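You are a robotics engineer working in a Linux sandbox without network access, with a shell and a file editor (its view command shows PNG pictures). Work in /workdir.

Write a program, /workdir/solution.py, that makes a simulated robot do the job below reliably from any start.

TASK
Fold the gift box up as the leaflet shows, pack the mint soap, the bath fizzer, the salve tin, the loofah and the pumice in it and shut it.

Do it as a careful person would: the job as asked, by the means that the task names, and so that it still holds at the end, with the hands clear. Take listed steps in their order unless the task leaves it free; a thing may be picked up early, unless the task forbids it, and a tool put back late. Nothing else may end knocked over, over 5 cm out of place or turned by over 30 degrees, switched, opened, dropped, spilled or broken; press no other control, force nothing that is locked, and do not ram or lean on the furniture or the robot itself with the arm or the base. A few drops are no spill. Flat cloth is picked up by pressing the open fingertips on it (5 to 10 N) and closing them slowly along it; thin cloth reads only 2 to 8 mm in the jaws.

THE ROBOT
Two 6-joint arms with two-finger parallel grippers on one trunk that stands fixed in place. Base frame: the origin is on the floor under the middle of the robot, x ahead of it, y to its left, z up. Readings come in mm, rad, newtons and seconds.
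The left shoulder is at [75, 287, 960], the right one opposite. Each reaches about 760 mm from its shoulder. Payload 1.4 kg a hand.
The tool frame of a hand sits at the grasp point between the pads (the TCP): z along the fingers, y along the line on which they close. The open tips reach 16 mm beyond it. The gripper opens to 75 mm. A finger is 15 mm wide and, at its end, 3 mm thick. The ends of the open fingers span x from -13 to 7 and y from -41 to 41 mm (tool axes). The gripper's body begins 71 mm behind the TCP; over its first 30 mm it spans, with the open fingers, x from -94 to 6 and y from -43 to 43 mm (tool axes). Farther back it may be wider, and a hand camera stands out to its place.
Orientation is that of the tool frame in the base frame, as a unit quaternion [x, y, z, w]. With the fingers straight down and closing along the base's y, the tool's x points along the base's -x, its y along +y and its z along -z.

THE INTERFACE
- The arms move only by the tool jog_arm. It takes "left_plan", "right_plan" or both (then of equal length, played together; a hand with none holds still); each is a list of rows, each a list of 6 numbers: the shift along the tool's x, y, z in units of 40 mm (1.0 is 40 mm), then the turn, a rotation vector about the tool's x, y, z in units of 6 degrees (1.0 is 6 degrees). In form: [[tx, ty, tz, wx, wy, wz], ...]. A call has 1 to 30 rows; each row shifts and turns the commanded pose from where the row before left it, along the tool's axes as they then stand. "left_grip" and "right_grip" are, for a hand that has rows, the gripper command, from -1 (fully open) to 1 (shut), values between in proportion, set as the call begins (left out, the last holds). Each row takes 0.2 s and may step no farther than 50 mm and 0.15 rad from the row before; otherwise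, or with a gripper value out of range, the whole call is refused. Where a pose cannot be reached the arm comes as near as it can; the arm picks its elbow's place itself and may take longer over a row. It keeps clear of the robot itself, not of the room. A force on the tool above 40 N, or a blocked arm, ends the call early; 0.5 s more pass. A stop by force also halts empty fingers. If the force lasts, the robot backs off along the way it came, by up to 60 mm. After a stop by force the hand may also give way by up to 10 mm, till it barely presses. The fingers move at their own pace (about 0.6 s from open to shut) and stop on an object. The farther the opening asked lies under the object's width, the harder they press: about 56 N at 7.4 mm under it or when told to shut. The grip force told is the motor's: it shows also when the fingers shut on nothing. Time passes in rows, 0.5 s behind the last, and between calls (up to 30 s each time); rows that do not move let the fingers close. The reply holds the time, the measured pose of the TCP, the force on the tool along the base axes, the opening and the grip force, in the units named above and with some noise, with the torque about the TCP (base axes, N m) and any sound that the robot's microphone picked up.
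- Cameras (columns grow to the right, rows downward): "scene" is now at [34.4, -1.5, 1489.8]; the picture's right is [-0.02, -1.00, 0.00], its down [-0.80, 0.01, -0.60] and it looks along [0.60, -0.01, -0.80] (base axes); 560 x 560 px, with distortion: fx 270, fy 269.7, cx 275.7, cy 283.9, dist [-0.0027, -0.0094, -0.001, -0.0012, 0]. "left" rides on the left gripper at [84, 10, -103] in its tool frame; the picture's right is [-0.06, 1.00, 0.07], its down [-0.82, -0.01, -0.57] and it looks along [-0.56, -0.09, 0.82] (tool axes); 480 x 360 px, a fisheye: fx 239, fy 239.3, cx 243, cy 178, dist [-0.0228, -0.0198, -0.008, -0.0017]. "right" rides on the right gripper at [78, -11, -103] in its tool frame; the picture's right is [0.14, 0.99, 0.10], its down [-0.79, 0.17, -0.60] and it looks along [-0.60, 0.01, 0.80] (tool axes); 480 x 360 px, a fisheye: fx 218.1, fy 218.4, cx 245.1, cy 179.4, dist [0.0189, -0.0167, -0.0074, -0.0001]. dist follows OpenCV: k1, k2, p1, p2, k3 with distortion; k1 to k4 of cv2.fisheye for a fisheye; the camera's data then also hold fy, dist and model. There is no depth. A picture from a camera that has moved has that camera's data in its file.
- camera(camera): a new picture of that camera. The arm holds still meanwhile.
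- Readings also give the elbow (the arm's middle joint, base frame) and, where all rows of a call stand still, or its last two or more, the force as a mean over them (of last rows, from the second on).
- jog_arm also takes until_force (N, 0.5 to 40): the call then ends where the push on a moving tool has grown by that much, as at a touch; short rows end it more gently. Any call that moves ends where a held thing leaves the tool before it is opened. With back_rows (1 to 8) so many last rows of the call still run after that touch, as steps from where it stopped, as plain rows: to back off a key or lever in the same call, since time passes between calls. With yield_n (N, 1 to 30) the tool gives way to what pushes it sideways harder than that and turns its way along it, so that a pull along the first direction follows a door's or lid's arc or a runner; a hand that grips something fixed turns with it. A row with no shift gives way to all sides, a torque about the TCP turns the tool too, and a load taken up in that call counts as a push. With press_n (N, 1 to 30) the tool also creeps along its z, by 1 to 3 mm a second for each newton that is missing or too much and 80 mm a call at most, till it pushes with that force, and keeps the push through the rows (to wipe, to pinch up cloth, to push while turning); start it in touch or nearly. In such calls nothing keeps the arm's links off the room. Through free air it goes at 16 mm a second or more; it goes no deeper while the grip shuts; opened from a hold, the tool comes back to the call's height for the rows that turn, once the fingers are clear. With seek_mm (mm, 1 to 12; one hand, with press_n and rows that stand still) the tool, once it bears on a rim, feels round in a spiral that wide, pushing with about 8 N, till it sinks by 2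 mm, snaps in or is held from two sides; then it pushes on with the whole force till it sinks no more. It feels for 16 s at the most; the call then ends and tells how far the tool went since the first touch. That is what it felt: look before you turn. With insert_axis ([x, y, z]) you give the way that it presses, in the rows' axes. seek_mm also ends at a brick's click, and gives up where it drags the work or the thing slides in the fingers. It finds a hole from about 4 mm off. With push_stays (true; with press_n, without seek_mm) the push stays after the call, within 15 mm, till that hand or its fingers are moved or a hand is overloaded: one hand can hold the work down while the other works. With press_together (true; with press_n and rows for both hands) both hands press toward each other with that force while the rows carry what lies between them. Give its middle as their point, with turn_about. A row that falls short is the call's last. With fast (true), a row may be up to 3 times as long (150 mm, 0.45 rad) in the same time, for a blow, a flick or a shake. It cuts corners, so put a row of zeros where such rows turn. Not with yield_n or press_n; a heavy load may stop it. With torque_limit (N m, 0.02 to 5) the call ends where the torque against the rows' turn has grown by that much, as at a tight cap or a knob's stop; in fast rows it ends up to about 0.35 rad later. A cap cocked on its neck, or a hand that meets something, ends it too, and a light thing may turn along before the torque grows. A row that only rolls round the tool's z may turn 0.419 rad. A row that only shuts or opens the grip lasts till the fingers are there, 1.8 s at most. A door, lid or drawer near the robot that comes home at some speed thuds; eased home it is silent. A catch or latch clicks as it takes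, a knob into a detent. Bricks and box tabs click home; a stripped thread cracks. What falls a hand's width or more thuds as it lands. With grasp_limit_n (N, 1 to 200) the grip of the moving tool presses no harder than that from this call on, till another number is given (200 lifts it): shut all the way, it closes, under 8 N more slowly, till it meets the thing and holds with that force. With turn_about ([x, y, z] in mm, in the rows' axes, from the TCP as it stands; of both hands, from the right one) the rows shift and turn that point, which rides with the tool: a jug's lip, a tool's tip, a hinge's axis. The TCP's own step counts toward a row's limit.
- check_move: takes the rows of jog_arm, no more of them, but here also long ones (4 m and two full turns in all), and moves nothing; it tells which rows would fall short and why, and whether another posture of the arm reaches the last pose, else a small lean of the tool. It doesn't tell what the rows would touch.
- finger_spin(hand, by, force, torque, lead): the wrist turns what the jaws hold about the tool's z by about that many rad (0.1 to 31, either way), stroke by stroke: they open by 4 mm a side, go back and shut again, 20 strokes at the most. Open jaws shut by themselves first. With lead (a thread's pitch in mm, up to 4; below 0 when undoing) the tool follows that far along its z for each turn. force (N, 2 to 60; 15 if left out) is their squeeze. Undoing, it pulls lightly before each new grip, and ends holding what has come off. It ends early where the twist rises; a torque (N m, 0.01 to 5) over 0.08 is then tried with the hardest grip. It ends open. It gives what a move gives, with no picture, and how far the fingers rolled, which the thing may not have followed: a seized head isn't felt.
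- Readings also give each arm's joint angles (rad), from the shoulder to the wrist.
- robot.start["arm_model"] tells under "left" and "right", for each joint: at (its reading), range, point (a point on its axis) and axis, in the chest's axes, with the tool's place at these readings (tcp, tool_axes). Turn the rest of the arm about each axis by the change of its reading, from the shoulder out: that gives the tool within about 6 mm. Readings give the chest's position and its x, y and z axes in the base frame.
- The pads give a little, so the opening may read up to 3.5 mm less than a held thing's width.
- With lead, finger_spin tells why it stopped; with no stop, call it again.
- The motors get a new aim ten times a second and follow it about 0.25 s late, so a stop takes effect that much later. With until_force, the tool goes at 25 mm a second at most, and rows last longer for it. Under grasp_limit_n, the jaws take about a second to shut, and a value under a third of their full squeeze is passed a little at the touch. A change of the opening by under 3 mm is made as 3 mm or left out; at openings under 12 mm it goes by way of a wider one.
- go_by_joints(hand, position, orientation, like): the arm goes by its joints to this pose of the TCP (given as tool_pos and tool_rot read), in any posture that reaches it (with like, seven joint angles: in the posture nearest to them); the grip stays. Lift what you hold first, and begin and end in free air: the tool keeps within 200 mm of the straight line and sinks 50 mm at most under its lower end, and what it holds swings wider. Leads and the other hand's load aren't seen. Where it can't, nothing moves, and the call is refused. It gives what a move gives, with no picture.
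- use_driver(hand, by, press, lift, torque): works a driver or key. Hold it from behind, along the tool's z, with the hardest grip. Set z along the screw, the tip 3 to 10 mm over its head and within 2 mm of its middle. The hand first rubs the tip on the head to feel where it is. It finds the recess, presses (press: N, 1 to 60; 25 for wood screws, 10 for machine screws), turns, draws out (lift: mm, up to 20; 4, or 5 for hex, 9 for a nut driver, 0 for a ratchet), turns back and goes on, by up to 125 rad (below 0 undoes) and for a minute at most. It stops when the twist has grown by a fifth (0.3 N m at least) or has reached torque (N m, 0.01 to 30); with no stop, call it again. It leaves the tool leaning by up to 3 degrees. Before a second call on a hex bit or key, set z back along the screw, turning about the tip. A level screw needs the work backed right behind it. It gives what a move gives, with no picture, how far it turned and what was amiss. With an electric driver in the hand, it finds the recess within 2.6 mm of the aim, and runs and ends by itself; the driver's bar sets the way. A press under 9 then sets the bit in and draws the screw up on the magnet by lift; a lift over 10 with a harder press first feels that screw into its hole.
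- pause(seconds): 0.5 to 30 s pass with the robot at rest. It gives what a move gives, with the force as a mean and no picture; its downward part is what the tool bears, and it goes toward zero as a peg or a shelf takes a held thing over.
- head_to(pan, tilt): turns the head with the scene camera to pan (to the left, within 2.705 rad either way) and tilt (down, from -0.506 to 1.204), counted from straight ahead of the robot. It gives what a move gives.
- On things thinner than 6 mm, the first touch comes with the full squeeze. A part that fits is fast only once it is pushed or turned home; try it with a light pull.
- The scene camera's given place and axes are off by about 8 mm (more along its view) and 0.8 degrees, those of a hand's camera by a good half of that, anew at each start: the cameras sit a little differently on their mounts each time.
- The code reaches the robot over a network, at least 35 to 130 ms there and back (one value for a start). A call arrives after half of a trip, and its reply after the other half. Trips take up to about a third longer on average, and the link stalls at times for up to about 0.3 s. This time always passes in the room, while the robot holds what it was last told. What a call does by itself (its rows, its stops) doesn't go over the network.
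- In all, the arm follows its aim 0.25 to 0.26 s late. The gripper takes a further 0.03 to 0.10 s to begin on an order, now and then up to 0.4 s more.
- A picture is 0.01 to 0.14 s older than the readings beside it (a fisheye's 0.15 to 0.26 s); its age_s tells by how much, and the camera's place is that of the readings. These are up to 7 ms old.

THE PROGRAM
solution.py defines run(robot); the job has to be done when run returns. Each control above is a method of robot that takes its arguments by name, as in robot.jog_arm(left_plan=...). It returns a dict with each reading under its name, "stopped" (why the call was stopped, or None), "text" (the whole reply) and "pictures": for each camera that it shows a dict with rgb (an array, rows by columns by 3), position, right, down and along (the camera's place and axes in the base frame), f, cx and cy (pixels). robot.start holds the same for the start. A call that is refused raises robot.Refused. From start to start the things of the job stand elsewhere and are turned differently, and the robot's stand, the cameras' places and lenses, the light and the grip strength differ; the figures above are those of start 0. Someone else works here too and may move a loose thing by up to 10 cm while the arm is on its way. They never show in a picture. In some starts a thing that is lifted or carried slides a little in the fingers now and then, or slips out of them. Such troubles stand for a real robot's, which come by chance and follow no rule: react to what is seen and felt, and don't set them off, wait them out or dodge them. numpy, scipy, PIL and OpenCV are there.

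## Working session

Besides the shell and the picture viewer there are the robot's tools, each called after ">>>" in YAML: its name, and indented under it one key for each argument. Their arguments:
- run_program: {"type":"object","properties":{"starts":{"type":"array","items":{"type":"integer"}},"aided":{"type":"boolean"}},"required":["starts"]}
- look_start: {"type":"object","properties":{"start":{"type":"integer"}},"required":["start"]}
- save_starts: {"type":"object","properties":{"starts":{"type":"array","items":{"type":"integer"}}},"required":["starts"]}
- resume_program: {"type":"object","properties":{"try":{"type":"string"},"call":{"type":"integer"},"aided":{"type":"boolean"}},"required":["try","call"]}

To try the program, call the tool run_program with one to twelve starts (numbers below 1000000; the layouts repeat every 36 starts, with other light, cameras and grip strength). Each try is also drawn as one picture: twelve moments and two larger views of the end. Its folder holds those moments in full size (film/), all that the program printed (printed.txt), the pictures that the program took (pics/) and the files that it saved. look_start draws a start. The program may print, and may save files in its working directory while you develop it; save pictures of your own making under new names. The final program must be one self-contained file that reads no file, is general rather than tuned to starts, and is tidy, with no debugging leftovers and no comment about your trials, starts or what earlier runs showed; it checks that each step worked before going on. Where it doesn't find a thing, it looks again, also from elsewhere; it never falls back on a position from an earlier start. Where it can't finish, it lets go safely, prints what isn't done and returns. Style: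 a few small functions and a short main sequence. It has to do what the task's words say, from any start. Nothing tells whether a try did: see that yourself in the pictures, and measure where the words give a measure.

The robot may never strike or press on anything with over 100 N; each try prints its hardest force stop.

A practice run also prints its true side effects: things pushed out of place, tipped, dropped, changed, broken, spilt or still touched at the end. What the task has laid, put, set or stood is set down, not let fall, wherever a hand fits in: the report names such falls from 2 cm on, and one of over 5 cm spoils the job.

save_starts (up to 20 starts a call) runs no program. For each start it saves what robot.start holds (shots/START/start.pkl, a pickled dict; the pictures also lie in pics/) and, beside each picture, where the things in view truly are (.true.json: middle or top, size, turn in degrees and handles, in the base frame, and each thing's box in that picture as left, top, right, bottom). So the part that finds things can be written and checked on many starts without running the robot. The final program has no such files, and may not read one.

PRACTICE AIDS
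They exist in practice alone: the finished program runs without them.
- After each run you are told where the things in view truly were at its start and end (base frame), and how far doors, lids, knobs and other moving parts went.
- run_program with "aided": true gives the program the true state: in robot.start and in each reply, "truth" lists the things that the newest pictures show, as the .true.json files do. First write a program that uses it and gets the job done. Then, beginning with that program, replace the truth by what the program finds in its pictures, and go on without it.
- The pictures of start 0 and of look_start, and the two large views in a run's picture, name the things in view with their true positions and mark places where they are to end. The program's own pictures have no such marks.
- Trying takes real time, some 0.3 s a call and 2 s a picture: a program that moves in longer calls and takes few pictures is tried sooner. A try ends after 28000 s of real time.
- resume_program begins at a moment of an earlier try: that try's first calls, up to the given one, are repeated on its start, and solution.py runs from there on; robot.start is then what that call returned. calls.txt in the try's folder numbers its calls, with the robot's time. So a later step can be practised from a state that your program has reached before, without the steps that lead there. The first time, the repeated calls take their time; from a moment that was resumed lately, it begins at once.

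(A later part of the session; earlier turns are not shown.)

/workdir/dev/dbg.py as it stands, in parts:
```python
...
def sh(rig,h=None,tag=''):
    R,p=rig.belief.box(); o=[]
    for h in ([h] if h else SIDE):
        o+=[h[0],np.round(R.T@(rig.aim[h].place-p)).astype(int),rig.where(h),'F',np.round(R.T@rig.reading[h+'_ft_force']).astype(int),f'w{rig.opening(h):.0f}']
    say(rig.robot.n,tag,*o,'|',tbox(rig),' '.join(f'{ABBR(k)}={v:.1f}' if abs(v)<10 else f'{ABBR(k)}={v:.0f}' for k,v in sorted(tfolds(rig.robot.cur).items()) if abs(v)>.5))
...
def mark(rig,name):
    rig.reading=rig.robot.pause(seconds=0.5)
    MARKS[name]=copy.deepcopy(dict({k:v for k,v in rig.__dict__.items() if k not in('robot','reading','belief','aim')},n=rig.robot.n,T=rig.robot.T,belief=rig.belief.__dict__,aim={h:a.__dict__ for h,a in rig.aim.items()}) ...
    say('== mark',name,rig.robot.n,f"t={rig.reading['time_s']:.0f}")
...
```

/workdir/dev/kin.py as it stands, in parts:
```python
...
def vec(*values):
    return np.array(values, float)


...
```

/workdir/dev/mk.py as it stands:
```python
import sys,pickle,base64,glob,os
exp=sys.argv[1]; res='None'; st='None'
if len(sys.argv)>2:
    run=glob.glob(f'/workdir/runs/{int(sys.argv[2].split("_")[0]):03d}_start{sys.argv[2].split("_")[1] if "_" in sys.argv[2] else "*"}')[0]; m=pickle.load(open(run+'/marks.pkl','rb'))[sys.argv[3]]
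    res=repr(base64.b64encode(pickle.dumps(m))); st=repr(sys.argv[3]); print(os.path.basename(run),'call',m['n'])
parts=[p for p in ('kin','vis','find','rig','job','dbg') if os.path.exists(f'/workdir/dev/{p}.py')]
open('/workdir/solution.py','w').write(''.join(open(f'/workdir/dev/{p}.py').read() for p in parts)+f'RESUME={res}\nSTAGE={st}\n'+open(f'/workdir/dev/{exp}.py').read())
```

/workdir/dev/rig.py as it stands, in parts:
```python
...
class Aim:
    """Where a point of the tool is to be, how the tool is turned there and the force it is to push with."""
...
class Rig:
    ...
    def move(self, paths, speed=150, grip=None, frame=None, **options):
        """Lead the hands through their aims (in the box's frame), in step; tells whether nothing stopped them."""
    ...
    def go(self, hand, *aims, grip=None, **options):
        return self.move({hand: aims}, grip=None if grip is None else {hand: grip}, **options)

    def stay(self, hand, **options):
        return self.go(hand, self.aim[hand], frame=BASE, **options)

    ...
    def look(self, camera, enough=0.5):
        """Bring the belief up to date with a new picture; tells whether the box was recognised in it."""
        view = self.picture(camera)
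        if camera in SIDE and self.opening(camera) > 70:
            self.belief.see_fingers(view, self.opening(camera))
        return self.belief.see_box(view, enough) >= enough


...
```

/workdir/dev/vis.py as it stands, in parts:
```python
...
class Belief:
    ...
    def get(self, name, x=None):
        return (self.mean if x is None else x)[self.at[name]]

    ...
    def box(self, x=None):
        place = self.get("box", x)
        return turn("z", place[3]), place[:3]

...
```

```bash
cd /workdir; python3 -c "
import json
for t in json.load(open('shots/27/pics/000_scene.true.json'))['things']: print(t)
" | cut -c1-620; python3 - <<'E'
import cv2
im=cv2.imread('/workdir/runs/010_start27/pics/'+sorted(__import__('os').listdir('/workdir/runs/010_start27/pics'))[0])
print(sorted(__import__('os').listdir('/workdir/runs/010_start27/pics')))
E
```

```text
{'name': 'gift box', 'centre': [368.0, 120.0, 733.0], 'size': [193.0, 153.0, 3.0], 'yaw': -84.0, 'tilt': 0, 'foot_top_z': [732.0, 735.0], 'box': [183, 239, 258, 301]}
{'name': 'mint soap', 'centre': [384.0, -274.0, 752.0], 'size': [53.0, 35.0, 22.0], 'yaw': 57.0, 'tilt': 0, 'foot_top_z': [741.0, 763.0], 'box': [343, 235, 361, 250]}
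{'name': 'gift box inside', 'top': [370.0, 121.0, 735.0], 'size': [166.0, 116.0], 'yaw': -84.0}
{'name': 'bath fizzer', 'centre': [412.0, -210.0, 752.0], 'size': [41.0, 41.0, 21.0], 'yaw': -143.0, 'tilt': 0, 'foot_top_z': [741.0, 763.0], 'box': [321, 230, 336, 244]}
{'name': 'salve tin', 'centre': [305.0, -267.0, 752.0], 'size': [46.0, 46.0, 21.0], 'yaw': -82.0, 'tilt': 0, 'foot_top_z': [741.0, 762.0], 'box': [348, 258, 365, 275]}
{'name': 'loofah', 'centre': [333.0, -169.0, 753.0], 'corners': [[307.0, -162.0, 761.0], [310.0, -183.0, 761.0], [358.0, -176.0, 761.0], [355.0, -155.0, 761.0]], 'top_z': 764.0, 'box': [311, 254, 329, 272]}
{'name': 'pumice', 'centre': [378.0, -97.0, 753.0], 'size': [62.0, 42.0, 24.0], 'yaw': 0.0, 'tilt': 0, 'foot_top_z': [741.0, 765.0], 'box': [285, 242, 300, 262]}
{'name': 'gift box front wall', 'centre': [267.0, 110.0, 733.0], 'moves': 'turns', 'axis': [-0.11, 0.99, 0.0], 'pivot': [292.0, 112.0, 733.0], 'now': -0.0, 'shut_open': [90.0, 0.0], 'box': [189, 285, 262, 320]}
{'name': 'gift box wall top', 'centre': [240.0, 107.0, 733.0], 'moves': 'turns', 'axis': [-0.11, 0.99, 0.0], 'pivot': [243.0, 107.0, 733.0], 'now': -0.0, 'shut_open': [90.0, 0.0], 'box': [192, 301, 261, 321]}
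{'name': 'gift box inner wall', 'centre': [212.0, 104.0, 733.0], 'handles': [[196.0, 102.0, 733.0]], 'moves': 'turns', 'axis': [-0.11, 0.99, 0.0], 'pivot': [236.0, 106.0, 733.0], 'now': -0.0, 'shut_open': [90.0, 0.0], 'box': [193, 304, 264, 333]}
{'name': 'treats board', 'centre': [362.0, -198.0, 736.0], 'size': [175.0, 243.0, 9.0], 'yaw': 159.0, 'tilt': 0, 'foot_top_z': [732.0, 741.0], 'box': [282, 223, 371, 290]}
{'name': 'gift box right front ear', 'centre': [279.0, -11.0, 733.0], 'handles': [[256.0, -9.0, 733.0]], 'moves': 'turns', 'axis': [-0.11, 0.99, 0.0], 'pivot': [308.0, -8.0, 733.0], 'now': -0.0, 'shut_open': [90.0, 0.0], 'box': [258, 280, 276, 303]}
{'name': 'gift box right side', 'centre': [381.0, 0.0, 733.0], 'moves': 'turns', 'axis': [-0.99, -0.11, 0.0], 'pivot': [378.0, 24.0, 733.0], 'now': 0.0, 'shut_open': [90.0, 0.0], 'box': [246, 236, 274, 284]}
{'name': 'gift box left front ear', 'centre': [253.0, 230.0, 733.0], 'handles': [[232.0, 218.0, 733.0]], 'moves': 'turns', 'axis': [-0.11, 0.99, 0.0], 'pivot': [282.0, 234.0, 733.0], 'now': -0.0, 'shut_open': [90.0, 0.0], 'box': [171, 301, 190, 326]}
{'name': 'gift box left side', 'centre': [355.0, 241.0, 733.0], 'moves': 'turns', 'axis': [0.99, 0.11, 0.0], 'pivot': [358.0, 216.0, 733.0], 'now': 0.0, 'shut_open': [90.0, 0.0], 'box': [166, 255, 189, 306]}
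{'name': 'gift box back wall', 'centre': [469.0, 131.0, 733.0], 'moves': 'turns', 'axis': [0.11, -0.99, 0.0], 'pivot': [444.0, 128.0, 733.0], 'now': -0.0, 'shut_open': [90.0, 0.0], 'box': [198, 228, 233, 250]}
['000_left.json', '000_left.png', '000_right.json', '000_right.png', '000_scene.json', '000_scene.png', '005_scene.json', '005_scene.png', '008_left.json', '008_left.png', '012_left.json', '012_left.png', '016_left.json', '016_left.png', '021_right.json', '021_right.png', '024_right.json', '024_right.png', '028_right.json', '028_right.png', '036_left.json', '036_left.png', '047_left.json', '047_left.png']
```

```bash
cd /workdir; python3 - <<'E'
import cv2
im=cv2.imread('/workdir/runs/010_start27/pics/005_scene.png')
c=im[60:200,200:360]
cv2.imwrite('/tmp/leaf.png',cv2.resize(c,None,fx=6,fy=6,interpolation=cv2.INTER_CUBIC))
E
ls /tmp/*.png | head -50
```

```text
/tmp/leaf.png
```

View /tmp/leaf.png

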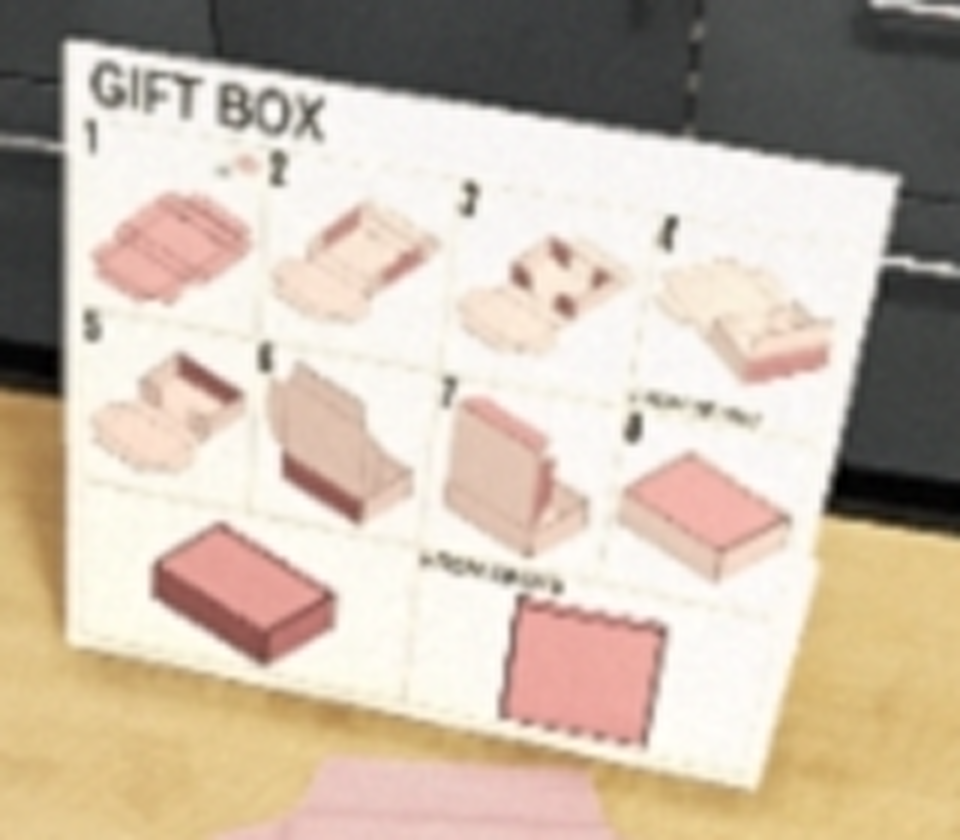

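```bash
cd /workdir; cat > dev/e5.py <<'E'
O=hand_turn
def main(rig):
    RR=O(10,10,35)
    RL=O(0,0,-6); pt=(0,37.5,16)
    A=lambda u,v,w,F=(0,0,0):Aim((u,v,w),RL,F,pt)
    H=lambda f:Aim((0,-20,2),RR,(0,f,-15))
    def arc(th,r,fr,ft):
        c,s=np.cos(np.radians(th)),np.sin(np.radians(th))
        return A(0,96.5+r*c,r*s,(0,-fr*c-ft*s,-fr*s+ft*c))
    u=0
    rig.go('left',A(u,156,15))
    rig.go('left',A(u,156,0),A(u,156,0,(0,0,-4)),speed=30)
    rig.move({'left':[A(u,145,0,(0,-5,-3)),A(u,145,0,(0,-10,-3))],'right':[H(2),H(6)]},speed=30)
    for th in (10,20,30,45):
        rig.go('left',arc(th,49,10,2),speed=80)
    rig.move({'left':[A(u,165,45)],'right':[H(0)]},speed=80)
    rig.stay('left')
    mark(rig,'up')
E
python3 dev/mk.py e5 10_27 held
```

```text
010_start27 call 27
```

>>> resume_program:
  try: "010_start27"
  call: 27
  aided: true

```text
start 27: the program ran to its end; ended at 54 s after 10 calls; force stops 0; side effects: gb is still touched; picture: runs/012_start27/film.png
truly, at the start (base frame, mm): gift box middle [368.0, 120.0, 733.0], turned -84.0 degrees; mint soap middle [384.0, -274.0, 752.0], turned 57.0 degrees; gift box inside top [370.0, 121.0, 735.0], turned -84.0 degrees; bath fizzer middle [412.0, -210.0, 752.0], turned -143.0 degrees; salve tin middle [305.0, -267.0, 752.0], turned -82.0 degrees; loofah middle [333.0, -169.0, 753.0]; pumice middle [378.0, -97.0, 753.0], turned 0.0 degrees; gift box front wall middle [267.0, 110.0, 733.0], turned to -0.0 degrees (shut 90.0, open 0.0); gift box wall top middle [240.0, 107.0, 733.0], turned to -0.0 degrees (shut 90.0, open 0.0); gift box inner wall middle [212.0, 104.0, 733.0], turned to -0.0 degrees (shut 90.0, open 0.0); treats board middle [362.0, -198.0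, 736.0], turned 159.0 degrees; gift box right front ear middle [279.0, -11.0, 733.0], turned to -0.0 degrees (shut 90.0, open 0.0); gift box right side middle [381.0, 0.0, 733.0], turned to 0.0 degrees (shut 90.0, open 0.0); gift box left front ear middle [253.0, 230.0, 733.0], turned to -0.0 degrees (shut 90.0, open 0.0); gift box left side middle [355.0, 241.0, 733.0], turned to 0.0 degrees (shut 90.0, open 0.0); gift box back wall middle [469.0, 131.0, 733.0], turned to -0.0 degrees (shut 90.0, open 0.0)
truly, at the end (base frame, mm): gift box middle [368.0, 120.0, 733.0], turned -84.0 degrees; mint soap middle [384.0, -274.0, 752.0], turned 57.0 degrees; gift box inside top [370.0, 121.0, 735.0], turned -84.0 degrees; bath fizzer middle [412.0, -210.0, 752.0], turned -143.0 degrees; salve tin middle [305.0, -267.0, 752.0], turned -82.0 degrees; loofah middle [333.0, -169.0, 753.0]; pumice middle [378.0, -97.0, 753.0], turned 0.0 degrees; gift box left side middle [355.0, 241.0, 736.0], turned to 5.9 degrees (shut 90.0, open 0.0); gift box right side middle [381.0, 0.0, 733.0], turned to 0.0 degrees (shut 90.0, open 0.0); gift box front wall middle [267.0, 110.0, 733.0], turned to 0.0 degrees (shut 90.0, open 0.0); gift box back wall middle [469.0, 131.0, 733.0], turned to 0.0 degrees (shut 90.0, open 0.0); gift box left back ear middle [455.0, 251.0, 736.0], turned to 0.0 degrees (shut 90.0, open 0.0); gift box left front ear middle [253.0, 230.0, 736.0], turned to 0.0 degrees (shut 90.0, open 0.0); gift box wall top middle [240.0, 107.0, 733.0], turned to -0.0 degrees (shut 90.0, open 0.0); gift box right back ear middle [481.0, 11.0, 733.0], turned to 0.0 degrees (shut 90.0, open 0.0); gift box right front ear middle [279.0, -11.0, 733.0], turned to 0.0 degrees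 (shut 90.0, open 0.0)
truly, parts that move: gift box front wall turns from 90 (shut) to 0 (open) degrees: -0 at the start, -0 to -0 on the way, 0 at the end; gift box wall top turns from 90 (shut) to 0 (open) degrees: -0 at the start, -0 to -0 on the way, -0 at the end; gift box inner wall turns from 90 (shut) to 0 (open) degrees: -0 at the start, -0 to -0 on the way, -0 at the end; gift box right front ear turns from 90 (shut) to 0 (open) degrees: -0 at the start, -0 to -0 on the way, 0 at the end; gift box right side turns from 90 (shut) to 0 (open) degrees: 0 at the start, 0 to 0 on the way, 0 at the end; gift box left front ear turns from 90 (shut) to 0 (open) degrees: -0 at the start, -0 to -0 on the way, 0 at the end; gift box left side turns from 90 (shut) to 0 (open) degrees: 0 at the start, 0 to 24.4 on the way, 5.9 at the end; gift box back wall turns from 90 (shut) to 0 (open) degrees: -0 at the start, -0 to -0 on the way, 0 at the end
```

```bash
cd /workdir; dev/L
```

```text
28 l [0 156 15] [-2. 155.4 16.3] F [-2 0 0] w75 | [1.7 -2.4 -1.] -0.6 
29 l [0 156 0] [1. 154.8 1.4] F [0 1 7] w75 | [1.7 -2.4 -1.] -0.6 
30 l [0 145 0] [0. 142.5 1.4] F [-2 10 3] w75 r [0 -20 2] [-2.6 -21.3 3.3] F [-2 -7 17] w0 | [1.7 -2.4 -1.] -0.6 
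31 l [0 145 9] [0.3 142.5 3.9] F [1 9 -2] w75 | [1.7 -2.4 -1.] -0.6 ls=2.0
32 l [0 143 17] [0.5 141.9 9.6] F [0 10 -4] w75 | [1.7 -2.4 -1.] -0.6 ls=8.5
33 l [0 139 24] [0.4 141. 14.2] F [1 10 -5] w75 | [1.7 -2.4 -1.] -0.6 ls=14
34 l [0 131 35] [-0.2 138.7 22.] F [-4 11 -1] w75 | [1.7 -2.4 -1.] -0.6 ls=24
35 l [0 165 45] [0.2 161.9 42.8] F [2 1 -2] w75 r [0 -20 2] [-2.6 -23.1 2.4] F [2 -1 15] w0 | [1.7 -2.4 -1.] -0.6 ls=5.9
36 l [0 165 45] [0.7 162.6 42.7] F [1 0 0] w75 | [1.7 -2.4 -1.] -0.6 ls=5.9
== mark up 37 t=54
```

```bash
cd /workdir; cat > dev/e5.py <<'E'
O=hand_turn
def main(rig):
    RR=O(10,10,35)
    RL=O(0,0,-6); pt=(0,37.5,16)
    A=lambda u,v,w,F=(0,0,0):Aim((u,v,w),RL,F,pt)
    H=lambda f:Aim((0,-20,2),RR,(0,f,-15))
    u=0
    rig.go('left',A(u,156,15))
    rig.go('left',A(u,156,0),A(u,156,0,(0,0,-4)),speed=30)
    rig.move({'left':[A(u,145,0,(0,-5,-3)),A(u,145,0,(0,-10,-3))],'right':[H(2),H(6)]},speed=30)
    rig.go('left',A(u,145,6,(0,-10,3)),A(u,143,17,(0,-7,1)),A(u,135,31,(0,-4,0)),speed=80)
    rig.move({'left':[A(u,165,45)],'right':[H(0)]},speed=80)
    B=lambda v,w,l=-35,F=(0,0,0):Aim((0,v,w),O(0,0,l),F)
    rig.go('left',B(160,20),grip=0)
    rig.go('left',B(160,3),B(135,3),B(112,8),speed=50)
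    rig.go('left',B(165,15))
    rig.go('left',B(120,10),B(100,25,-20),speed=50)
    rig.go('left',B(165,20))
    rig.go('left',B(120,15),B(100,30,-20),B(70,30,-10),speed=50)
    rig.go('left',B(165,30))
    rig.reading=rig.robot.pause(seconds=10); sh(rig,'left')
    rig.go('left',B(120,15),B(100,35,-20),B(75,35,-10),B(60,15,0),speed=50)
    rig.go('left',B(100,60),B(165,60))
    rig.go('left',B(165,20),B(120,15),B(100,35,-20),B(75,35,-10),B(60,15,0),B(58,6,0,(0,0,-8)),speed=50)
    rig.go('left',B(100,60),B(165,60))
    rig.go('left',B(165,20),B(120,15),B(100,35,-20),B(75,35,-10),B(60,15,0),B(58,6,0,(0,0,-8)),speed=50)
    rig.reading=rig.robot.pause(seconds=10); sh(rig,'left')
    rig.go('left',B(100,60),B(165,60))
    rig.reading=rig.robot.pause(seconds=10); sh(rig,'left')
    mark(rig,'up')
E
python3 dev/mk.py e5 10_27 held
```

```text
010_start27 call 27
```

>>> resume_program:
  try: "010_start27"
  call: 27
  aided: true

```text
start 27: the program ran to its end; ended at 116 s after 22 calls; force stops 0; side effects: gb is still touched; picture: runs/013_start27/film.png
truly, at the start (base frame, mm): gift box middle [368.0, 120.0, 733.0], turned -84.0 degrees; mint soap middle [384.0, -274.0, 752.0], turned 57.0 degrees; gift box inside top [370.0, 121.0, 735.0], turned -84.0 degrees; bath fizzer middle [412.0, -210.0, 752.0], turned -143.0 degrees; salve tin middle [305.0, -267.0, 752.0], turned -82.0 degrees; loofah middle [333.0, -169.0, 753.0]; pumice middle [378.0, -97.0, 753.0], turned 0.0 degrees; gift box front wall middle [267.0, 110.0, 733.0], turned to -0.0 degrees (shut 90.0, open 0.0); gift box wall top middle [240.0, 107.0, 733.0], turned to -0.0 degrees (shut 90.0, open 0.0); gift box inner wall middle [212.0, 104.0, 733.0], turned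 to -0.0 degrees (shut 90.0, open 0.0); treats board middle [362.0, -198.0, 736.0], turned 159.0 degrees; gift box right front ear middle [279.0, -11.0, 733.0], turned to -0.0 degrees (shut 90.0, open 0.0); gift box right side middle [381.0, 0.0, 733.0], turned to 0.0 degrees (shut 90.0, open 0.0); gift box left front ear middle [253.0, 230.0, 733.0], turned to -0.0 degrees (shut 90.0, open 0.0); gift box left side middle [355.0, 241.0, 733.0], turned to 0.0 degrees (shut 90.0, open 0.0); gift box back wall middle [469.0, 131.0, 733.0], turned to -0.0 degrees (shut 90.0, open 0.0)
truly, at the end (base frame, mm): gift box middle [368.0, 120.0, 733.0], turned -84.0 degrees; mint soap middle [384.0, -274.0, 752.0], turned 57.0 degrees; gift box inside top [370.0, 121.0, 735.0], turned -84.0 degrees; bath fizzer middle [412.0, -210.0, 752.0], turned -143.0 degrees; salve tin middle [305.0, -267.0, 752.0], turned -82.0 degrees; loofah middle [333.0, -169.0, 753.0]; pumice middle [378.0, -97.0, 753.0], turned 0.0 degrees; gift box left side middle [355.0, 241.0, 733.0], turned to 0.0 degrees (shut 90.0, open 0.0); gift box right side middle [381.0, 0.0, 733.0], turned to 0.0 degrees (shut 90.0, open 0.0); gift box front wall middle [267.0, 110.0, 733.0], turned to -0.0 degrees (shut 90.0, open 0.0); gift box back wall middle [469.0, 131.0, 733.0], turned to 0.0 degrees (shut 90.0, open 0.0); gift box left back ear middle [455.0, 251.0, 733.0], turned to 0.0 degrees (shut 90.0, open 0.0); gift box wall top middle [240.0, 107.0, 733.0], turned to -0.0 degrees (shut 90.0, open 0.0); gift box left front ear middle [253.0, 230.0, 733.0], turned to 0.0 degrees (shut 90.0, open 0.0); gift box right back ear middle [481.0, 11.0, 733.0], turned to 0.0 degrees (shut 90.0, open 0.0);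 gift box right front ear middle [279.0, -11.0, 733.0], turned to 0.0 degrees (shut 90.0, open 0.0)
truly, parts that move: gift box front wall turns from 90 (shut) to 0 (open) degrees: -0 at the start, -0 to -0 on the way, -0 at the end; gift box wall top turns from 90 (shut) to 0 (open) degrees: -0 at the start, -0 to -0 on the way, -0 at the end; gift box inner wall turns from 90 (shut) to 0 (open) degrees: -0 at the start, -0 to -0 on the way, -0 at the end; gift box right front ear turns from 90 (shut) to 0 (open) degrees: -0 at the start, -0 to -0 on the way, 0 at the end; gift box right side turns from 90 (shut) to 0 (open) degrees: 0 at the start, 0 to 0 on the way, 0 at the end; gift box left front ear turns from 90 (shut) to 0 (open) degrees: -0 at the start, -0 to -0 on the way, 0 at the end; gift box left side turns from 90 (shut) to 0 (open) degrees: 0 at the start, 0 to 0.1 on the way, 0 at the end; gift box back wall turns from 90 (shut) to 0 (open) degrees: -0 at the start, -0 to -0 on the way, 0 at the end
```

```bash
cd /workdir; dev/L
```

```text
28 l [0 156 15] [-2. 155.4 16.3] F [-2 0 0] w75 | [1.7 -2.4 -1.] -0.6 
29 l [0 156 0] [1.1 154.6 1.3] F [0 1 8] w75 | [1.7 -2.4 -1.] -0.6 
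30 l [0 145 0] [0.6 142.4 1.2] F [-2 10 4] w75 r [0 -20 2] [-2.6 -21.2 3.3] F [-2 -7 17] w0 | [1.7 -2.4 -1.] -0.6 
31 l [0 135 31] [6.5 118.9 31.2] F [3 -1 -2] w75 | [1.7 -2.4 -1.] -0.6 
32 l [0 165 45] [0.7 162.2 43.4] F [2 -2 -2] w75 r [0 -20 2] [-2.9 -23.3 2.1] F [-1 -1 15] w0 | [1.7 -2.4 -1.] -0.6 
33 l [0 160 20] [0.5 159.1 20.8] F [-1 -1 0] w0 | [1.7 -2.4 -1.] -0.6 
34 l [0 112 8] [2.7 144.6 2.8] F [0 12 6] w0 | [1.7 -2.4 -1.] -0.6 
35 l [0 165 15] [-0.1 167.6 13.7] F [-1 -1 0] w0 | [1.7 -2.4 -1.] -0.6 
36 l [0 100 25] [-1.8 99.4 22.3] F [0 1 -2] w0 | [1.7 -2.4 -1.] -0.6 
37 l [0 165 20] [0.4 164.8 20.4] F [-4 -1 2] w0 | [1.7 -2.4 -1.] -0.6 
38 l [0 70 30] [1.6 69.4 31.1] F [-2 1 0] w0 | [1.7 -2.4 -1.] -0.6 
39 l [0 165 30] [1.3 163.7 29.6] F [0 -1 1] w0 | [1.7 -2.4 -1.] -0.6 
40 l [0 165 30] [1.1 163.6 29.7] F [-2 0 0] w0 | [1.7 -2.4 -1.] -0.6 
41 l [0 60 15] [0. 59.6 15.4] F [-2 1 1] w0 | [1.7 -2.4 -1.] -0.6 
42 l [0 165 60] [0.3 163.8 60.9] F [-2 -2 2] w0 | [1.7 -2.4 -1.] -0.6 
43 l [0 58 6] [-0.9 60.8 4.1] F [-2 3 9] w0 | [1.7 -2.4 -1.] -0.6 
44 l [0 165 60] [1.1 164. 59.4] F [-2 0 -1] w0 | [1.7 -2.4 -1.] -0.6 
45 l [0 58 6] [-0.6 61.1 4.1] F [-2 1 10] w0 | [1.7 -2.4 -1.] -0.6 
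46 l [0 58 6] [-1. 60.3 4.4] F [-1 0 7] w0 | [1.7 -2.4 -1.] -0.6 
47 l [0 165 60] [0.7 163.6 59.5] F [-1 0 0] w0 | [1.7 -2.4 -1.] -0.6 
48 l [0 165 60] [0.9 163.4 59.6] F [0 0 0] w0 | [1.7 -2.4 -1.] -0.6 
== mark up 49 t=116
```

```bash
cd /workdir; python3 - <<'E'
s=open('dev/e5.py').read()
s=s.replace("""    rig.go('left',A(u,145,6,(0,-10,3)),A(u,143,17,(0,-7,1)),A(u,135,31,(0,-4,0)),speed=80)
""","""    for a in (A(u,145,4,(0,-9,0)),A(u,145,9,(0,-9,0)),A(u,143,17,(0,-9,0)),A(u,139,25,(0,-7,0)),A(u,131,35,(0,-5,0))): rig.go('left',a,speed=20)
""")
open('dev/e5.py','w').write(s)
E
python3 dev/mk.py e5 10_27 held
```

```text
010_start27 call 27
```

>>> resume_program:
  try: "010_start27"
  call: 27
  aided: true

```text
start 27: the program ran to its end; ended at 121 s after 26 calls; force stops 0; side effects: gb is still touched; picture: runs/014_start27/film.png
truly, at the start (base frame, mm): gift box middle [368.0, 120.0, 733.0], turned -84.0 degrees; mint soap middle [384.0, -274.0, 752.0], turned 57.0 degrees; gift box inside top [370.0, 121.0, 735.0], turned -84.0 degrees; bath fizzer middle [412.0, -210.0, 752.0], turned -143.0 degrees; salve tin middle [305.0, -267.0, 752.0], turned -82.0 degrees; loofah middle [333.0, -169.0, 753.0]; pumice middle [378.0, -97.0, 753.0], turned 0.0 degrees; gift box front wall middle [267.0, 110.0, 733.0], turned to -0.0 degrees (shut 90.0, open 0.0); gift box wall top middle [240.0, 107.0, 733.0], turned to -0.0 degrees (shut 90.0, open 0.0); gift box inner wall middle [212.0, 104.0, 733.0], turned to -0.0 degrees (shut 90.0, open 0.0); treats board middle [362.0, -198.0, 736.0], turned 159.0 degrees; gift box right front ear middle [279.0, -11.0, 733.0], turned to -0.0 degrees (shut 90.0, open 0.0); gift box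 right side middle [381.0, 0.0, 733.0], turned to 0.0 degrees (shut 90.0, open 0.0); gift box left front ear middle [253.0, 230.0, 733.0], turned to -0.0 degrees (shut 90.0, open 0.0); gift box left side middle [355.0, 241.0, 733.0], turned to 0.0 degrees (shut 90.0, open 0.0); gift box back wall middle [469.0, 131.0, 733.0], turned to -0.0 degrees (shut 90.0, open 0.0)
truly, at the end (base frame, mm): gift box middle [368.0, 120.0, 733.0], turned -84.0 degrees; mint soap middle [384.0, -274.0, 752.0], turned 57.0 degrees; gift box inside top [370.0, 121.0, 735.0], turned -84.0 degrees; bath fizzer middle [412.0, -210.0, 752.0], turned -143.0 degrees; salve tin middle [305.0, -267.0, 752.0], turned -82.0 degrees; loofah middle [333.0, -169.0, 753.0]; pumice middle [378.0, -97.0, 753.0], turned 0.0 degrees; gift box left side middle [355.0, 241.0, 733.0], turned to 0.0 degrees (shut 90.0, open 0.0); gift box right side middle [381.0, 0.0, 733.0], turned to 0.0 degrees (shut 90.0, open 0.0); gift box front wall middle [267.0, 110.0, 733.0], turned to 0.0 degrees (shut 90.0, open 0.0); gift box back wall middle [469.0, 131.0, 733.0], turned to 0.0 degrees (shut 90.0, open 0.0); gift box left back ear middle [455.0, 251.0, 733.0], turned to 0.0 degrees (shut 90.0, open 0.0); gift box wall top middle [240.0, 107.0, 733.0], turned to -0.0 degrees (shut 90.0, open 0.0); gift box left front ear middle [253.0, 230.0, 733.0], turned to 0.0 degrees (shut 90.0, open 0.0); gift box right back ear middle [481.0, 11.0, 733.0], turned to 0.0 degrees (shut 90.0, open 0.0); gift box right front ear middle [279.0, -11.0, 733.0], turned to 0.0 degrees (shut 90.0, open 0.0)
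truly, parts that move: gift box front wall turns from 90 (shut) to 0 (open) degrees: -0 at the start, -0 to -0 on the way, 0 at the end; gift box wall top turns from 90 (shut) to 0 (open) degrees: -0 at the start, -0 to -0 on the way, -0 at the end; gift box inner wall turns from 90 (shut) to 0 (open) degrees: -0 at the start, -0 to -0 on the way, -0 at the end; gift box right front ear turns from 90 (shut) to 0 (open) degrees: -0 at the start, -0 to -0 on the way, 0 at the end; gift box right side turns from 90 (shut) to 0 (open) degrees: 0 at the start, 0 to 0 on the way, 0 at the end; gift box left front ear turns from 90 (shut) to 0 (open) degrees: -0 at the start, -0 to -0 on the way, 0 at the end; gift box left side turns from 90 (shut) to 0 (open) degrees: 0 at the start, 0 to 11 on the way, 0 at the end; gift box back wall turns from 90 (shut) to 0 (open) degrees: -0 at the start, -0 to -0 on the way, 0 at the end
```

```bash
cd /workdir; dev/L
```

```text
28 l [0 156 15] [-2. 155.4 16.3] F [-2 0 0] w75 | [1.7 -2.4 -1.] -0.6 
29 l [0 156 0] [1. 154.8 1.4] F [0 1 7] w75 | [1.7 -2.4 -1.] -0.6 
30 l [0 145 0] [0.7 142.6 1.3] F [-1 10 3] w75 r [0 -20 2] [-2.5 -21.2 3.6] F [0 -5 16] w0 | [1.7 -2.4 -1.] -0.6 
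31 l [0 145 4] [0.7 142.9 2.4] F [0 8 -1] w75 | [1.7 -2.4 -1.] -0.6 
32 l [0 145 9] [0.7 142.9 4.3] F [1 8 -1] w75 | [1.7 -2.4 -1.] -0.6 ls=2.6
33 l [0 143 17] [0.9 141.8 11.7] F [0 10 -6] w75 | [1.7 -2.4 -1.] -0.6 ls=11
34 l [0 139 25] [3.2 114.5 23.9] F [-3 1 0] w75 | [1.7 -2.4 -1.] -0.6 
35 l [0 131 35] [6. 104.8 32.7] F [0 0 -1] w75 | [1.7 -2.4 -1.] -0.6 
36 l [0 165 45] [1.2 162.2 42.8] F [1 -1 -1] w75 r [0 -20 2] [-2.1 -23.1 2.3] F [0 -1 16] w0 | [1.7 -2.4 -1.] -0.6 
37 l [0 160 20] [1.5 158. 21.] F [2 1 -1] w0 | [1.7 -2.4 -1.] -0.6 
38 l [0 112 8] [1.7 144.8 2.9] F [0 12 6] w0 | [1.7 -2.4 -1.] -0.6 
39 l [0 165 15] [-0.9 168.4 13.3] F [-3 -1 1] w0 | [1.7 -2.4 -1.] -0.6 
40 l [0 100 25] [-2. 99.3 22.3] F [-1 1 -2] w0 | [1.7 -2.4 -1.] -0.6 
41 l [0 165 20] [0.2 165. 20.1] F [-4 -2 1] w0 | [1.7 -2.4 -1.] -0.6 
42 l [0 70 30] [1.8 69.1 30.2] F [3 1 -1] w0 | [1.7 -2.4 -1.] -0.6 
43 l [0 165 30] [-0. 165.2 28.5] F [-3 -2 1] w0 | [1.7 -2.4 -1.] -0.6 
44 l [0 165 30] [0.8 165. 28.7] F [-2 0 0] w0 | [1.7 -2.4 -1.] -0.6 
45 l [0 60 15] [0.9 59.7 15.5] F [-3 2 1] w0 | [1.7 -2.4 -1.] -0.6 
46 l [0 165 60] [0.2 163.2 60.4] F [-2 -1 0] w0 | [1.7 -2.4 -1.] -0.6 
47 l [0 58 6] [-1.7 60.8 4.1] F [0 2 8] w0 | [1.7 -2.4 -1.] -0.6 
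48 l [0 165 60] [0.3 162.9 59.7] F [-1 0 1] w0 | [1.7 -2.4 -1.] -0.6 
49 l [0 58 6] [0.1 60.4 4.] F [1 1 9] w0 | [1.7 -2.4 -1.] -0.6 
50 l [0 58 6] [0.2 60.5 4.2] F [1 0 8] w0 | [1.7 -2.4 -1.] -0.6 
51 l [0 165 60] [1. 164.8 60.2] F [0 -2 3] w0 | [1.7 -2.4 -1.] -0.6 
52 l [0 165 60] [1. 164.7 60.] F [-2 0 1] w0 | [1.7 -2.4 -1.] -0.6 
== mark up 53 t=121
```

```bash
cd /workdir; cat > dev/e5.py <<'E'
O=hand_turn
def main(rig):
    RR=O(10,10,35)
    H=lambda fu,fv:Aim((0,-20,2),RR,(fu,fv,-15))
    # left back ear, far finger's inner face
    RL=O(-90,0,-6); pt=(0,37.5,16); v=122
    A=lambda u,w,F=(0,0,0),l=-6:Aim((u,v,w),O(-90,0,l),F,pt)
    def arc(th,r,fr,ft=0,l=-6):
        c,s=np.cos(np.radians(th)),np.sin(np.radians(th))
        return A(73.2+r*c,r*s,(-fr*c-ft*s,0,-fr*s+ft*c),l)
    rig.go('left',A(138,30)); rig.look('left')
    rig.go('left',A(136,0),A(136,0,(0,0,-3)),speed=30)
    rig.move({'left':[A(128,0,(-7,0,-2))],'right':[H(2,0)]},speed=30)
    for th in (10,20,30,45): rig.go('left',arc(th,55,7,1),speed=80)
    rig.move({'left':[arc(45,70,0)],'right':[H(0,0)]},speed=80)
    rig.go('left',A(140,3))
    for path in ([(100,8),(73,35)],[(90,15),(73,35),(45,28)],[(85,20),(73,35),(45,28),(33,7)],[(85,20),(73,35),(45,28),(33,7)]):
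        rig.go('left',*[A(u,w) for u,w in path],speed=60)
        rig.go('left',A(path[-1][0],70),A(140,70),A(140,10))
    rig.go('left',*[A(u,w) for u,w in path],speed=60)
    rig.reading=rig.robot.pause(seconds=10); sh(rig,'left')
    rig.go('left',A(path[-1][0],70),A(140,70),A(140,10))
    rig.reading=rig.robot.pause(seconds=10); sh(rig,'left')
    rig.reading=rig.robot.pause(seconds=20); sh(rig,'left')
    mark(rig,'up')
E
python3 dev/mk.py e5 10_27 held
```

```text
010_start27 call 27
```

>>> resume_program:
  try: "010_start27"
  call: 27
  aided: true

```text
start 27: the program ran to its end; ended at 126 s after 25 calls; force stops 0; side effects: gb is still touched; gb left back ear is still touched; picture: runs/015_start27/film.png
truly, at the start (base frame, mm): gift box middle [368.0, 120.0, 733.0], turned -84.0 degrees; mint soap middle [384.0, -274.0, 752.0], turned 57.0 degrees; gift box inside top [370.0, 121.0, 735.0], turned -84.0 degrees; bath fizzer middle [412.0, -210.0, 752.0], turned -143.0 degrees; salve tin middle [305.0, -267.0, 752.0], turned -82.0 degrees; loofah middle [333.0, -169.0, 753.0]; pumice middle [378.0, -97.0, 753.0], turned 0.0 degrees; gift box front wall middle [267.0, 110.0, 733.0], turned to -0.0 degrees (shut 90.0, open 0.0); gift box wall top middle [240.0, 107.0, 733.0], turned to -0.0 degrees (shut 90.0, open 0.0); gift box inner wall middle [212.0, 104.0, 733.0], turned to -0.0 degrees (shut 90.0, open 0.0); treats board middle [362.0, -198.0, 736.0], turned 159.0 degrees; gift box right front ear middle [279.0, -11.0, 733.0], turned to -0.0 degrees (shut 90.0, open 0.0); gift box right side middle [381.0, 0.0, 733.0], turned to 0.0 degrees (shut 90.0, open 0.0); gift box left front ear middle [253.0, 230.0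, 733.0], turned to -0.0 degrees (shut 90.0, open 0.0); gift box left side middle [355.0, 241.0, 733.0], turned to 0.0 degrees (shut 90.0, open 0.0); gift box back wall middle [469.0, 131.0, 733.0], turned to -0.0 degrees (shut 90.0, open 0.0)
truly, at the end (base frame, mm): gift box middle [362.0, 118.0, 733.0], turned -78.0 degrees; gift box inside top [363.0, 118.0, 735.0], turned -78.0 degrees; bath fizzer middle [412.0, -210.0, 752.0], turned -143.0 degrees; salve tin middle [305.0, -267.0, 752.0], turned -82.0 degrees; loofah middle [333.0, -169.0, 753.0]; pumice middle [378.0, -97.0, 753.0], turned 0.0 degrees; gift box left back ear middle [424.0, 255.0, 755.0], turned to 51.7 degrees (shut 90.0, open 0.0); gift box left lid wing middle [534.0, 269.0, 733.0], turned to 0.0 degrees (shut 90.0, open 0.0); gift box right side middle [387.0, 0.0, 733.0], turned to 0.0 degrees (shut 90.0, open 0.0); gift box back wall middle [461.0, 140.0, 733.0], turned to 0.0 degrees (shut 90.0, open 0.0); gift box front wall middle [263.0, 96.0, 733.0], turned to 0.0 degrees (shut 90.0, open 0.0); gift box left side middle [336.0, 236.0, 733.0], turned to 0.0 degrees (shut 90.0, open 0.0); gift box lid middle [554.0, 160.0, 733.0], turned to -0.0 degrees (shut 90.0, open 0.0); gift box wall top middle [235.0, 91.0, 733.0], turned to -0.0 degrees (shut 90.0, open 0.0); gift box right back ear middle [486.0, 21.0, 733.0], turned to 0.0 degrees (shut 90.0, open 0.0); gift box right front ear middle [287.0, -22.0, 733.0], turned to 0.0 degrees (shut 90.0, open 0.0)
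truly, parts that move: gift box front wall turns from 90 (shut) to 0 (open) degrees: -0 at the start, -0 to -0 on the way, 0 at the end; gift box wall top turns from 90 (shut) to 0 (open) degrees: -0 at the start, -0 to -0 on the way, -0 at the end; gift box inner wall turns from 90 (shut) to 0 (open) degrees: -0 at the start, -0 to -0 on the way, -0 at the end; gift box right front ear turns from 90 (shut) to 0 (open) degrees: -0 at the start, -0 to -0 on the way, 0 at the end; gift box right side turns from 90 (shut) to 0 (open) degrees: 0 at the start, 0 to 0.1 on the way, 0 at the end; gift box left front ear turns from 90 (shut) to 0 (open) degrees: -0 at the start, -0 to -0 on the way, 0 at the end; gift box left side turns from 90 (shut) to 0 (open) degrees: 0 at the start, 0 to 0.3 on the way, 0 at the end; gift box back wall turns from 90 (shut) to 0 (open) degrees: -0 at the start, -0 to -0 on the way, 0 at the end
```

```bash
cd /workdir; dev/L
```

```text
28 l [138 122 30] [137.8 120.9 31.5] F [-4 1 0] w75 | [1.7 -2.4 -1.] -0.6 
30 see left #0 0.96 0.0s [366.7 122.2 732.3 6.5] err [1.1 -2.3 -0.8] -0.5 
31 l [136 122 0] [136.3 120.7 1.5] F [2 0 4] w75 | [1.1 -2.3 -0.8] -0.5 
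32 l [128 122 0] [123.9 120.8 1.2] F [7 0 1] w75 r [0 -20 2] [0. -25.3 2.2] F [-1 -2 18] w0 | [1.1 -2.3 -0.8] 0.5 
33 l [127 122 10] [111.6 128.2 2.7] F [7 0 -2] w75 | [-4. -2.8 -0.8] 4.5 
34 l [125 122 19] [108.3 129.5 10.9] F [6 1 -1] w75 | [-4.1 -3.8 -0.8] 4.5 lbe=9.2
35 l [121 122 28] [105.8 129.9 17.7] F [5 1 0] w75 | [-5.1 -3.6 -0.8] 5.5 lbe=16
36 l [112 122 39] [101.6 129.2 28.9] F [6 2 1] w75 | [-5.1 -3.6 -0.8] 5.5 lbe=29
37 l [123 122 49] [123.3 121.9 48.3] F [1 0 0] w75 r [0 -20 2] [-4.2 -25. 1.7] F [-4 -3 17] w0 | [-5.1 -3.6 -0.8] 5.5 lbe=9.2
38 l [140 122 3] [138.9 121.7 5.2] F [-4 2 1] w75 | [-5.1 -3.6 -0.8] 5.5 lbe=9.2
39 l [73 122 35] [90.9 120.7 39.1] F [4 0 0] w75 | [-5.1 -3.6 -0.8] 5.5 lbe=50
40 l [140 122 10] [141.4 122.5 14.2] F [-2 0 2] w75 | [-5.1 -3.6 -0.8] 5.5 lbe=29
41 l [45 122 28] [63.6 119.2 37.1] F [3 0 1] w75 | [-5.1 -3.6 -0.8] 5.5 lbe=80
42 l [140 122 10] [140.9 121. 14.] F [1 0 0] w75 | [-5.1 -3.6 -0.8] 5.5 lbe=46
43 l [33 122 7] [49.8 119.7 16.1] F [4 1 2] w75 | [-5.1 -3.6 -0.8] 5.5 lbe=109
44 l [140 122 10] [141.8 121.6 14.5] F [-3 1 1] w75 | [-5.1 -3.6 -0.8] 5.5 lbe=52
45 l [33 122 7] [48.1 121.2 15.7] F [2 0 1] w75 | [-5.1 -3.6 -0.8] 5.5 lbe=113
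46 l [140 122 10] [141.9 122.6 14.3] F [-1 0 2] w75 | [-5.1 -3.6 -0.8] 5.5 lbe=51
47 l [33 122 7] [47. 121.1 15.7] F [3 0 1] w75 | [-5.1 -3.6 -0.8] 5.5 lbe=118
48 l [33 122 7] [46.7 121.5 15.8] F [0 1 2] w75 | [-5.1 -3.6 -0.8] 5.5 lbe=118
49 l [140 122 10] [142.4 122.8 16.] F [1 0 1] w75 | [-5.1 -3.6 -0.8] 5.5 lbe=52
50 l [140 122 10] [141.9 122.7 15.8] F [0 -1 1] w75 | [-5.1 -3.6 -0.8] 5.5 lbe=52
51 l [140 122 10] [141.9 122.7 15.8] F [0 0 0] w75 | [-5.1 -3.6 -0.8] 5.5 lbe=52
== mark up 52 t=126
```

```bash
cd /workdir; cat >> dev/dbg.py <<'E'
def cheat(rig,off=(1.5,-2.3,-0.55)):
    b=rig.robot.cur['gift box']; x=rig.belief.get('box'); R,p=rig.belief.box()
    c=vec(*b['centre'])-R@vec(off[0],off[1],0)
    rig.belief.mean[rig.belief.at['box']]=[c[0],c[1],x[2],b['yaw']+90-off[2]]
def wait(rig,s,h=None):
    rig.reading=rig.robot.pause(seconds=s); sh(rig,h,f'wait{s}')
E
cat > dev/e5.py <<'E'
O=hand_turn
def main(rig):
    cheat(rig)
    v=122
    rig.go('left',Aim((150,v,90),O(-90,0,-6),point=(0,37.5,16)))
    A=lambda u,w,l=-10,F=(0,0,0):Aim((u,v,w),O(-90,0,l),F)
    rig.go('left',A(140,80),grip=0)
    for path in ([(100,15),(76,35)],[(90,15),(73,35),(53,33)],[(85,20),(73,35),(50,30),(38,18)],[(85,20),(73,35),(45,28),(33,7)],[(85,20),(73,35),(45,28),(33,7),(33,3)]):
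        rig.go('left',A(140,15),*[A(u,w) for u,w in path],speed=60)
        rig.go('left',A(80,45),A(120,80),A(140,80))
    rig.go('left',A(140,15),*[A(u,w) for u,w in path],speed=60)
    wait(rig,10,'left')
    rig.go('left',A(80,45),A(120,80),A(140,80))
    wait(rig,10,'left');wait(rig,30,'left')
    mark(rig,'up')
E
python3 dev/mk.py e5 15_27 up
```

```text
015_start27 call 52
```

>>> resume_program:
  try: "015_start27"
  call: 52
  aided: true

```text
start 27: the program ran to its end; ended at 215 s after 18 calls; force stops 0; side effects: gb is still touched; picture: runs/016_start27/film.png
truly, at the start (base frame, mm): gift box middle [368.0, 120.0, 733.0], turned -84.0 degrees; mint soap middle [384.0, -274.0, 752.0], turned 57.0 degrees; gift box inside top [370.0, 121.0, 735.0], turned -84.0 degrees; bath fizzer middle [412.0, -210.0, 752.0], turned -143.0 degrees; salve tin middle [305.0, -267.0, 752.0], turned -82.0 degrees; loofah middle [333.0, -169.0, 753.0]; pumice middle [378.0, -97.0, 753.0], turned 0.0 degrees; gift box front wall middle [267.0, 110.0, 733.0], turned to -0.0 degrees (shut 90.0, open 0.0); gift box wall top middle [240.0, 107.0, 733.0], turned to -0.0 degrees (shut 90.0, open 0.0); gift box inner wall middle [212.0, 104.0, 733.0], turned to -0.0 degrees (shut 90.0, open 0.0); treats board middle [362.0, -198.0, 736.0], turned 159.0 degrees; gift box right front ear middle [279.0, -11.0, 733.0], turned to -0.0 degrees (shut 90.0, open 0.0); gift box right side middle [381.0, 0.0, 733.0], turned to 0.0 degrees (shut 90.0, open 0.0); gift box left front ear middle [253.0, 230.0, 733.0], turned to -0.0 degrees (shut 90.0, open 0.0); gift box left side middle [355.0, 241.0, 733.0], turned to 0.0 degrees (shut 90.0, open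 0.0); gift box back wall middle [469.0, 131.0, 733.0], turned to -0.0 degrees (shut 90.0, open 0.0)
truly, at the end (base frame, mm): gift box middle [362.0, 118.0, 733.0], turned -78.0 degrees; mint soap middle [384.0, -274.0, 752.0], turned 57.0 degrees; gift box inside top [363.0, 119.0, 735.0], turned -78.0 degrees; bath fizzer middle [412.0, -210.0, 752.0], turned -143.0 degrees; salve tin middle [305.0, -267.0, 752.0], turned -82.0 degrees; loofah middle [333.0, -169.0, 753.0]; pumice middle [378.0, -97.0, 753.0], turned 0.0 degrees; gift box right side middle [387.0, 0.0, 733.0], turned to 0.0 degrees (shut 90.0, open 0.0); gift box left back ear middle [401.0, 251.0, 760.0], turned to 103.5 degrees (shut 90.0, open 0.0); gift box back wall middle [461.0, 140.0, 733.0], turned to 0.0 degrees (shut 90.0, open 0.0); gift box front wall middle [263.0, 97.0, 733.0], turned to 0.0 degrees (shut 90.0, open 0.0); gift box left lid wing middle [534.0, 269.0, 733.0], turned to 0.0 degrees (shut 90.0, open 0.0); gift box wall top middle [235.0, 91.0, 733.0], turned to -0.0 degrees (shut 90.0, open 0.0); gift box right back ear middle [486.0, 21.0, 733.0], turned to 0.0 degrees (shut 90.0, open 0.0); gift box right front ear middle [287.0, -22.0, 733.0], turned to 0.0 degrees (shut 90.0, open 0.0); gift box left side middle [336.0, 237.0, 733.0], turned to 0.0 degrees (shut 90.0, open 0.0)
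truly, parts that move: gift box front wall turns from 90 (shut) to 0 (open) degrees: -0 at the start, -0 to -0 on the way, 0 at the end; gift box wall top turns from 90 (shut) to 0 (open) degrees: -0 at the start, -0 to -0 on the way, -0 at the end; gift box inner wall turns from 90 (shut) to 0 (open) degrees: -0 at the start, -0 to -0 on the way, -0 at the end; gift box right front ear turns from 90 (shut) to 0 (open) degrees: -0 at the start, -0 to -0 on the way, 0 at the end; gift box right side turns from 90 (shut) to 0 (open) degrees: 0 at the start, 0 to 0.1 on the way, 0 at the end; gift box left front ear turns from 90 (shut) to 0 (open) degrees: -0 at the start, -0 to -0 on the way, 0 at the end; gift box left side turns from 90 (shut) to 0 (open) degrees: 0 at the start, 0 to 0.3 on the way, 0 at the end; gift box back wall turns from 90 (shut) to 0 (open) degrees: -0 at the start, -0 to -0 on the way, 0 at the end
```

```bash
cd /workdir; dev/L
```

```text
53 l [150 122 90] [150.1 121.1 86.6] F [-3 1 -2] w75 | [1.3 -2.4 -0.8] -0.6 lbe=55
54 l [140 122 80] [140.7 122.1 82.] F [-7 3 0] w0 | [1.3 -2.4 -0.8] -0.6 lbe=55
55 l [76 122 35] [78.4 125.7 34.4] F [3 -1 0] w0 | [1.3 -2.4 -0.8] -0.6 lbe=87
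56 l [140 122 80] [139.1 121.9 81.2] F [-4 3 0] w0 | [1.3 -2.4 -0.8] -0.6 lbe=69
57 l [53 122 33] [58.5 123.7 32.9] F [3 0 0] w0 | [1.3 -2.4 -0.8] -0.6 lbe=118
58 l [140 122 80] [139.8 121.6 82.2] F [-8 2 0] w0 | [1.3 -2.4 -0.8] -0.6 lbe=69
59 l [38 122 18] [45.3 123.2 18.6] F [2 0 2] w0 | [1.3 -2.4 -0.8] -0.6 lbe=152
60 l [140 122 80] [139.6 121.7 82.2] F [-8 2 1] w0 | [1.3 -2.4 -0.8] -0.6 lbe=76
61 l [33 122 7] [40.3 123.3 12.] F [0 1 1] w0 | [1.3 -2.4 -0.8] -0.6 lbe=166
62 l [140 122 80] [140. 122.1 82.4] F [-5 2 -1] w0 | [1.3 -2.4 -0.8] -0.6 lbe=84
63 l [33 122 3] [38.8 124. 8.5] F [0 2 3] w0 | [1.3 -2.4 -0.8] -0.6 lbe=172
64 l [140 122 80] [140.2 121.8 81.2] F [-6 2 -1] w0 | [1.3 -2.4 -0.8] -0.6 lbe=90
65 l [33 122 3] [38.6 123.8 8.7] F [-1 0 2] w0 | [1.3 -2.4 -0.8] -0.6 lbe=172
66 wait10 l [33 122 3] [38.6 123.8 8.8] F [0 2 2] w0 | [1.3 -2.4 -0.8] -0.6 lbe=172
67 l [140 122 80] [139.3 121.6 81.1] F [-5 1 0] w0 | [1.3 -2.4 -0.8] -0.6 lbe=104
68 wait10 l [140 122 80] [139.3 121.2 81.2] F [-1 0 0] w0 | [1.3 -2.4 -0.8] -0.6 lbe=104
69 wait30 l [140 122 80] [139.3 121.2 81.2] F [-1 1 0] w0 | [1.3 -2.4 -0.8] -0.6 lbe=104
== mark up 70 t=215
```

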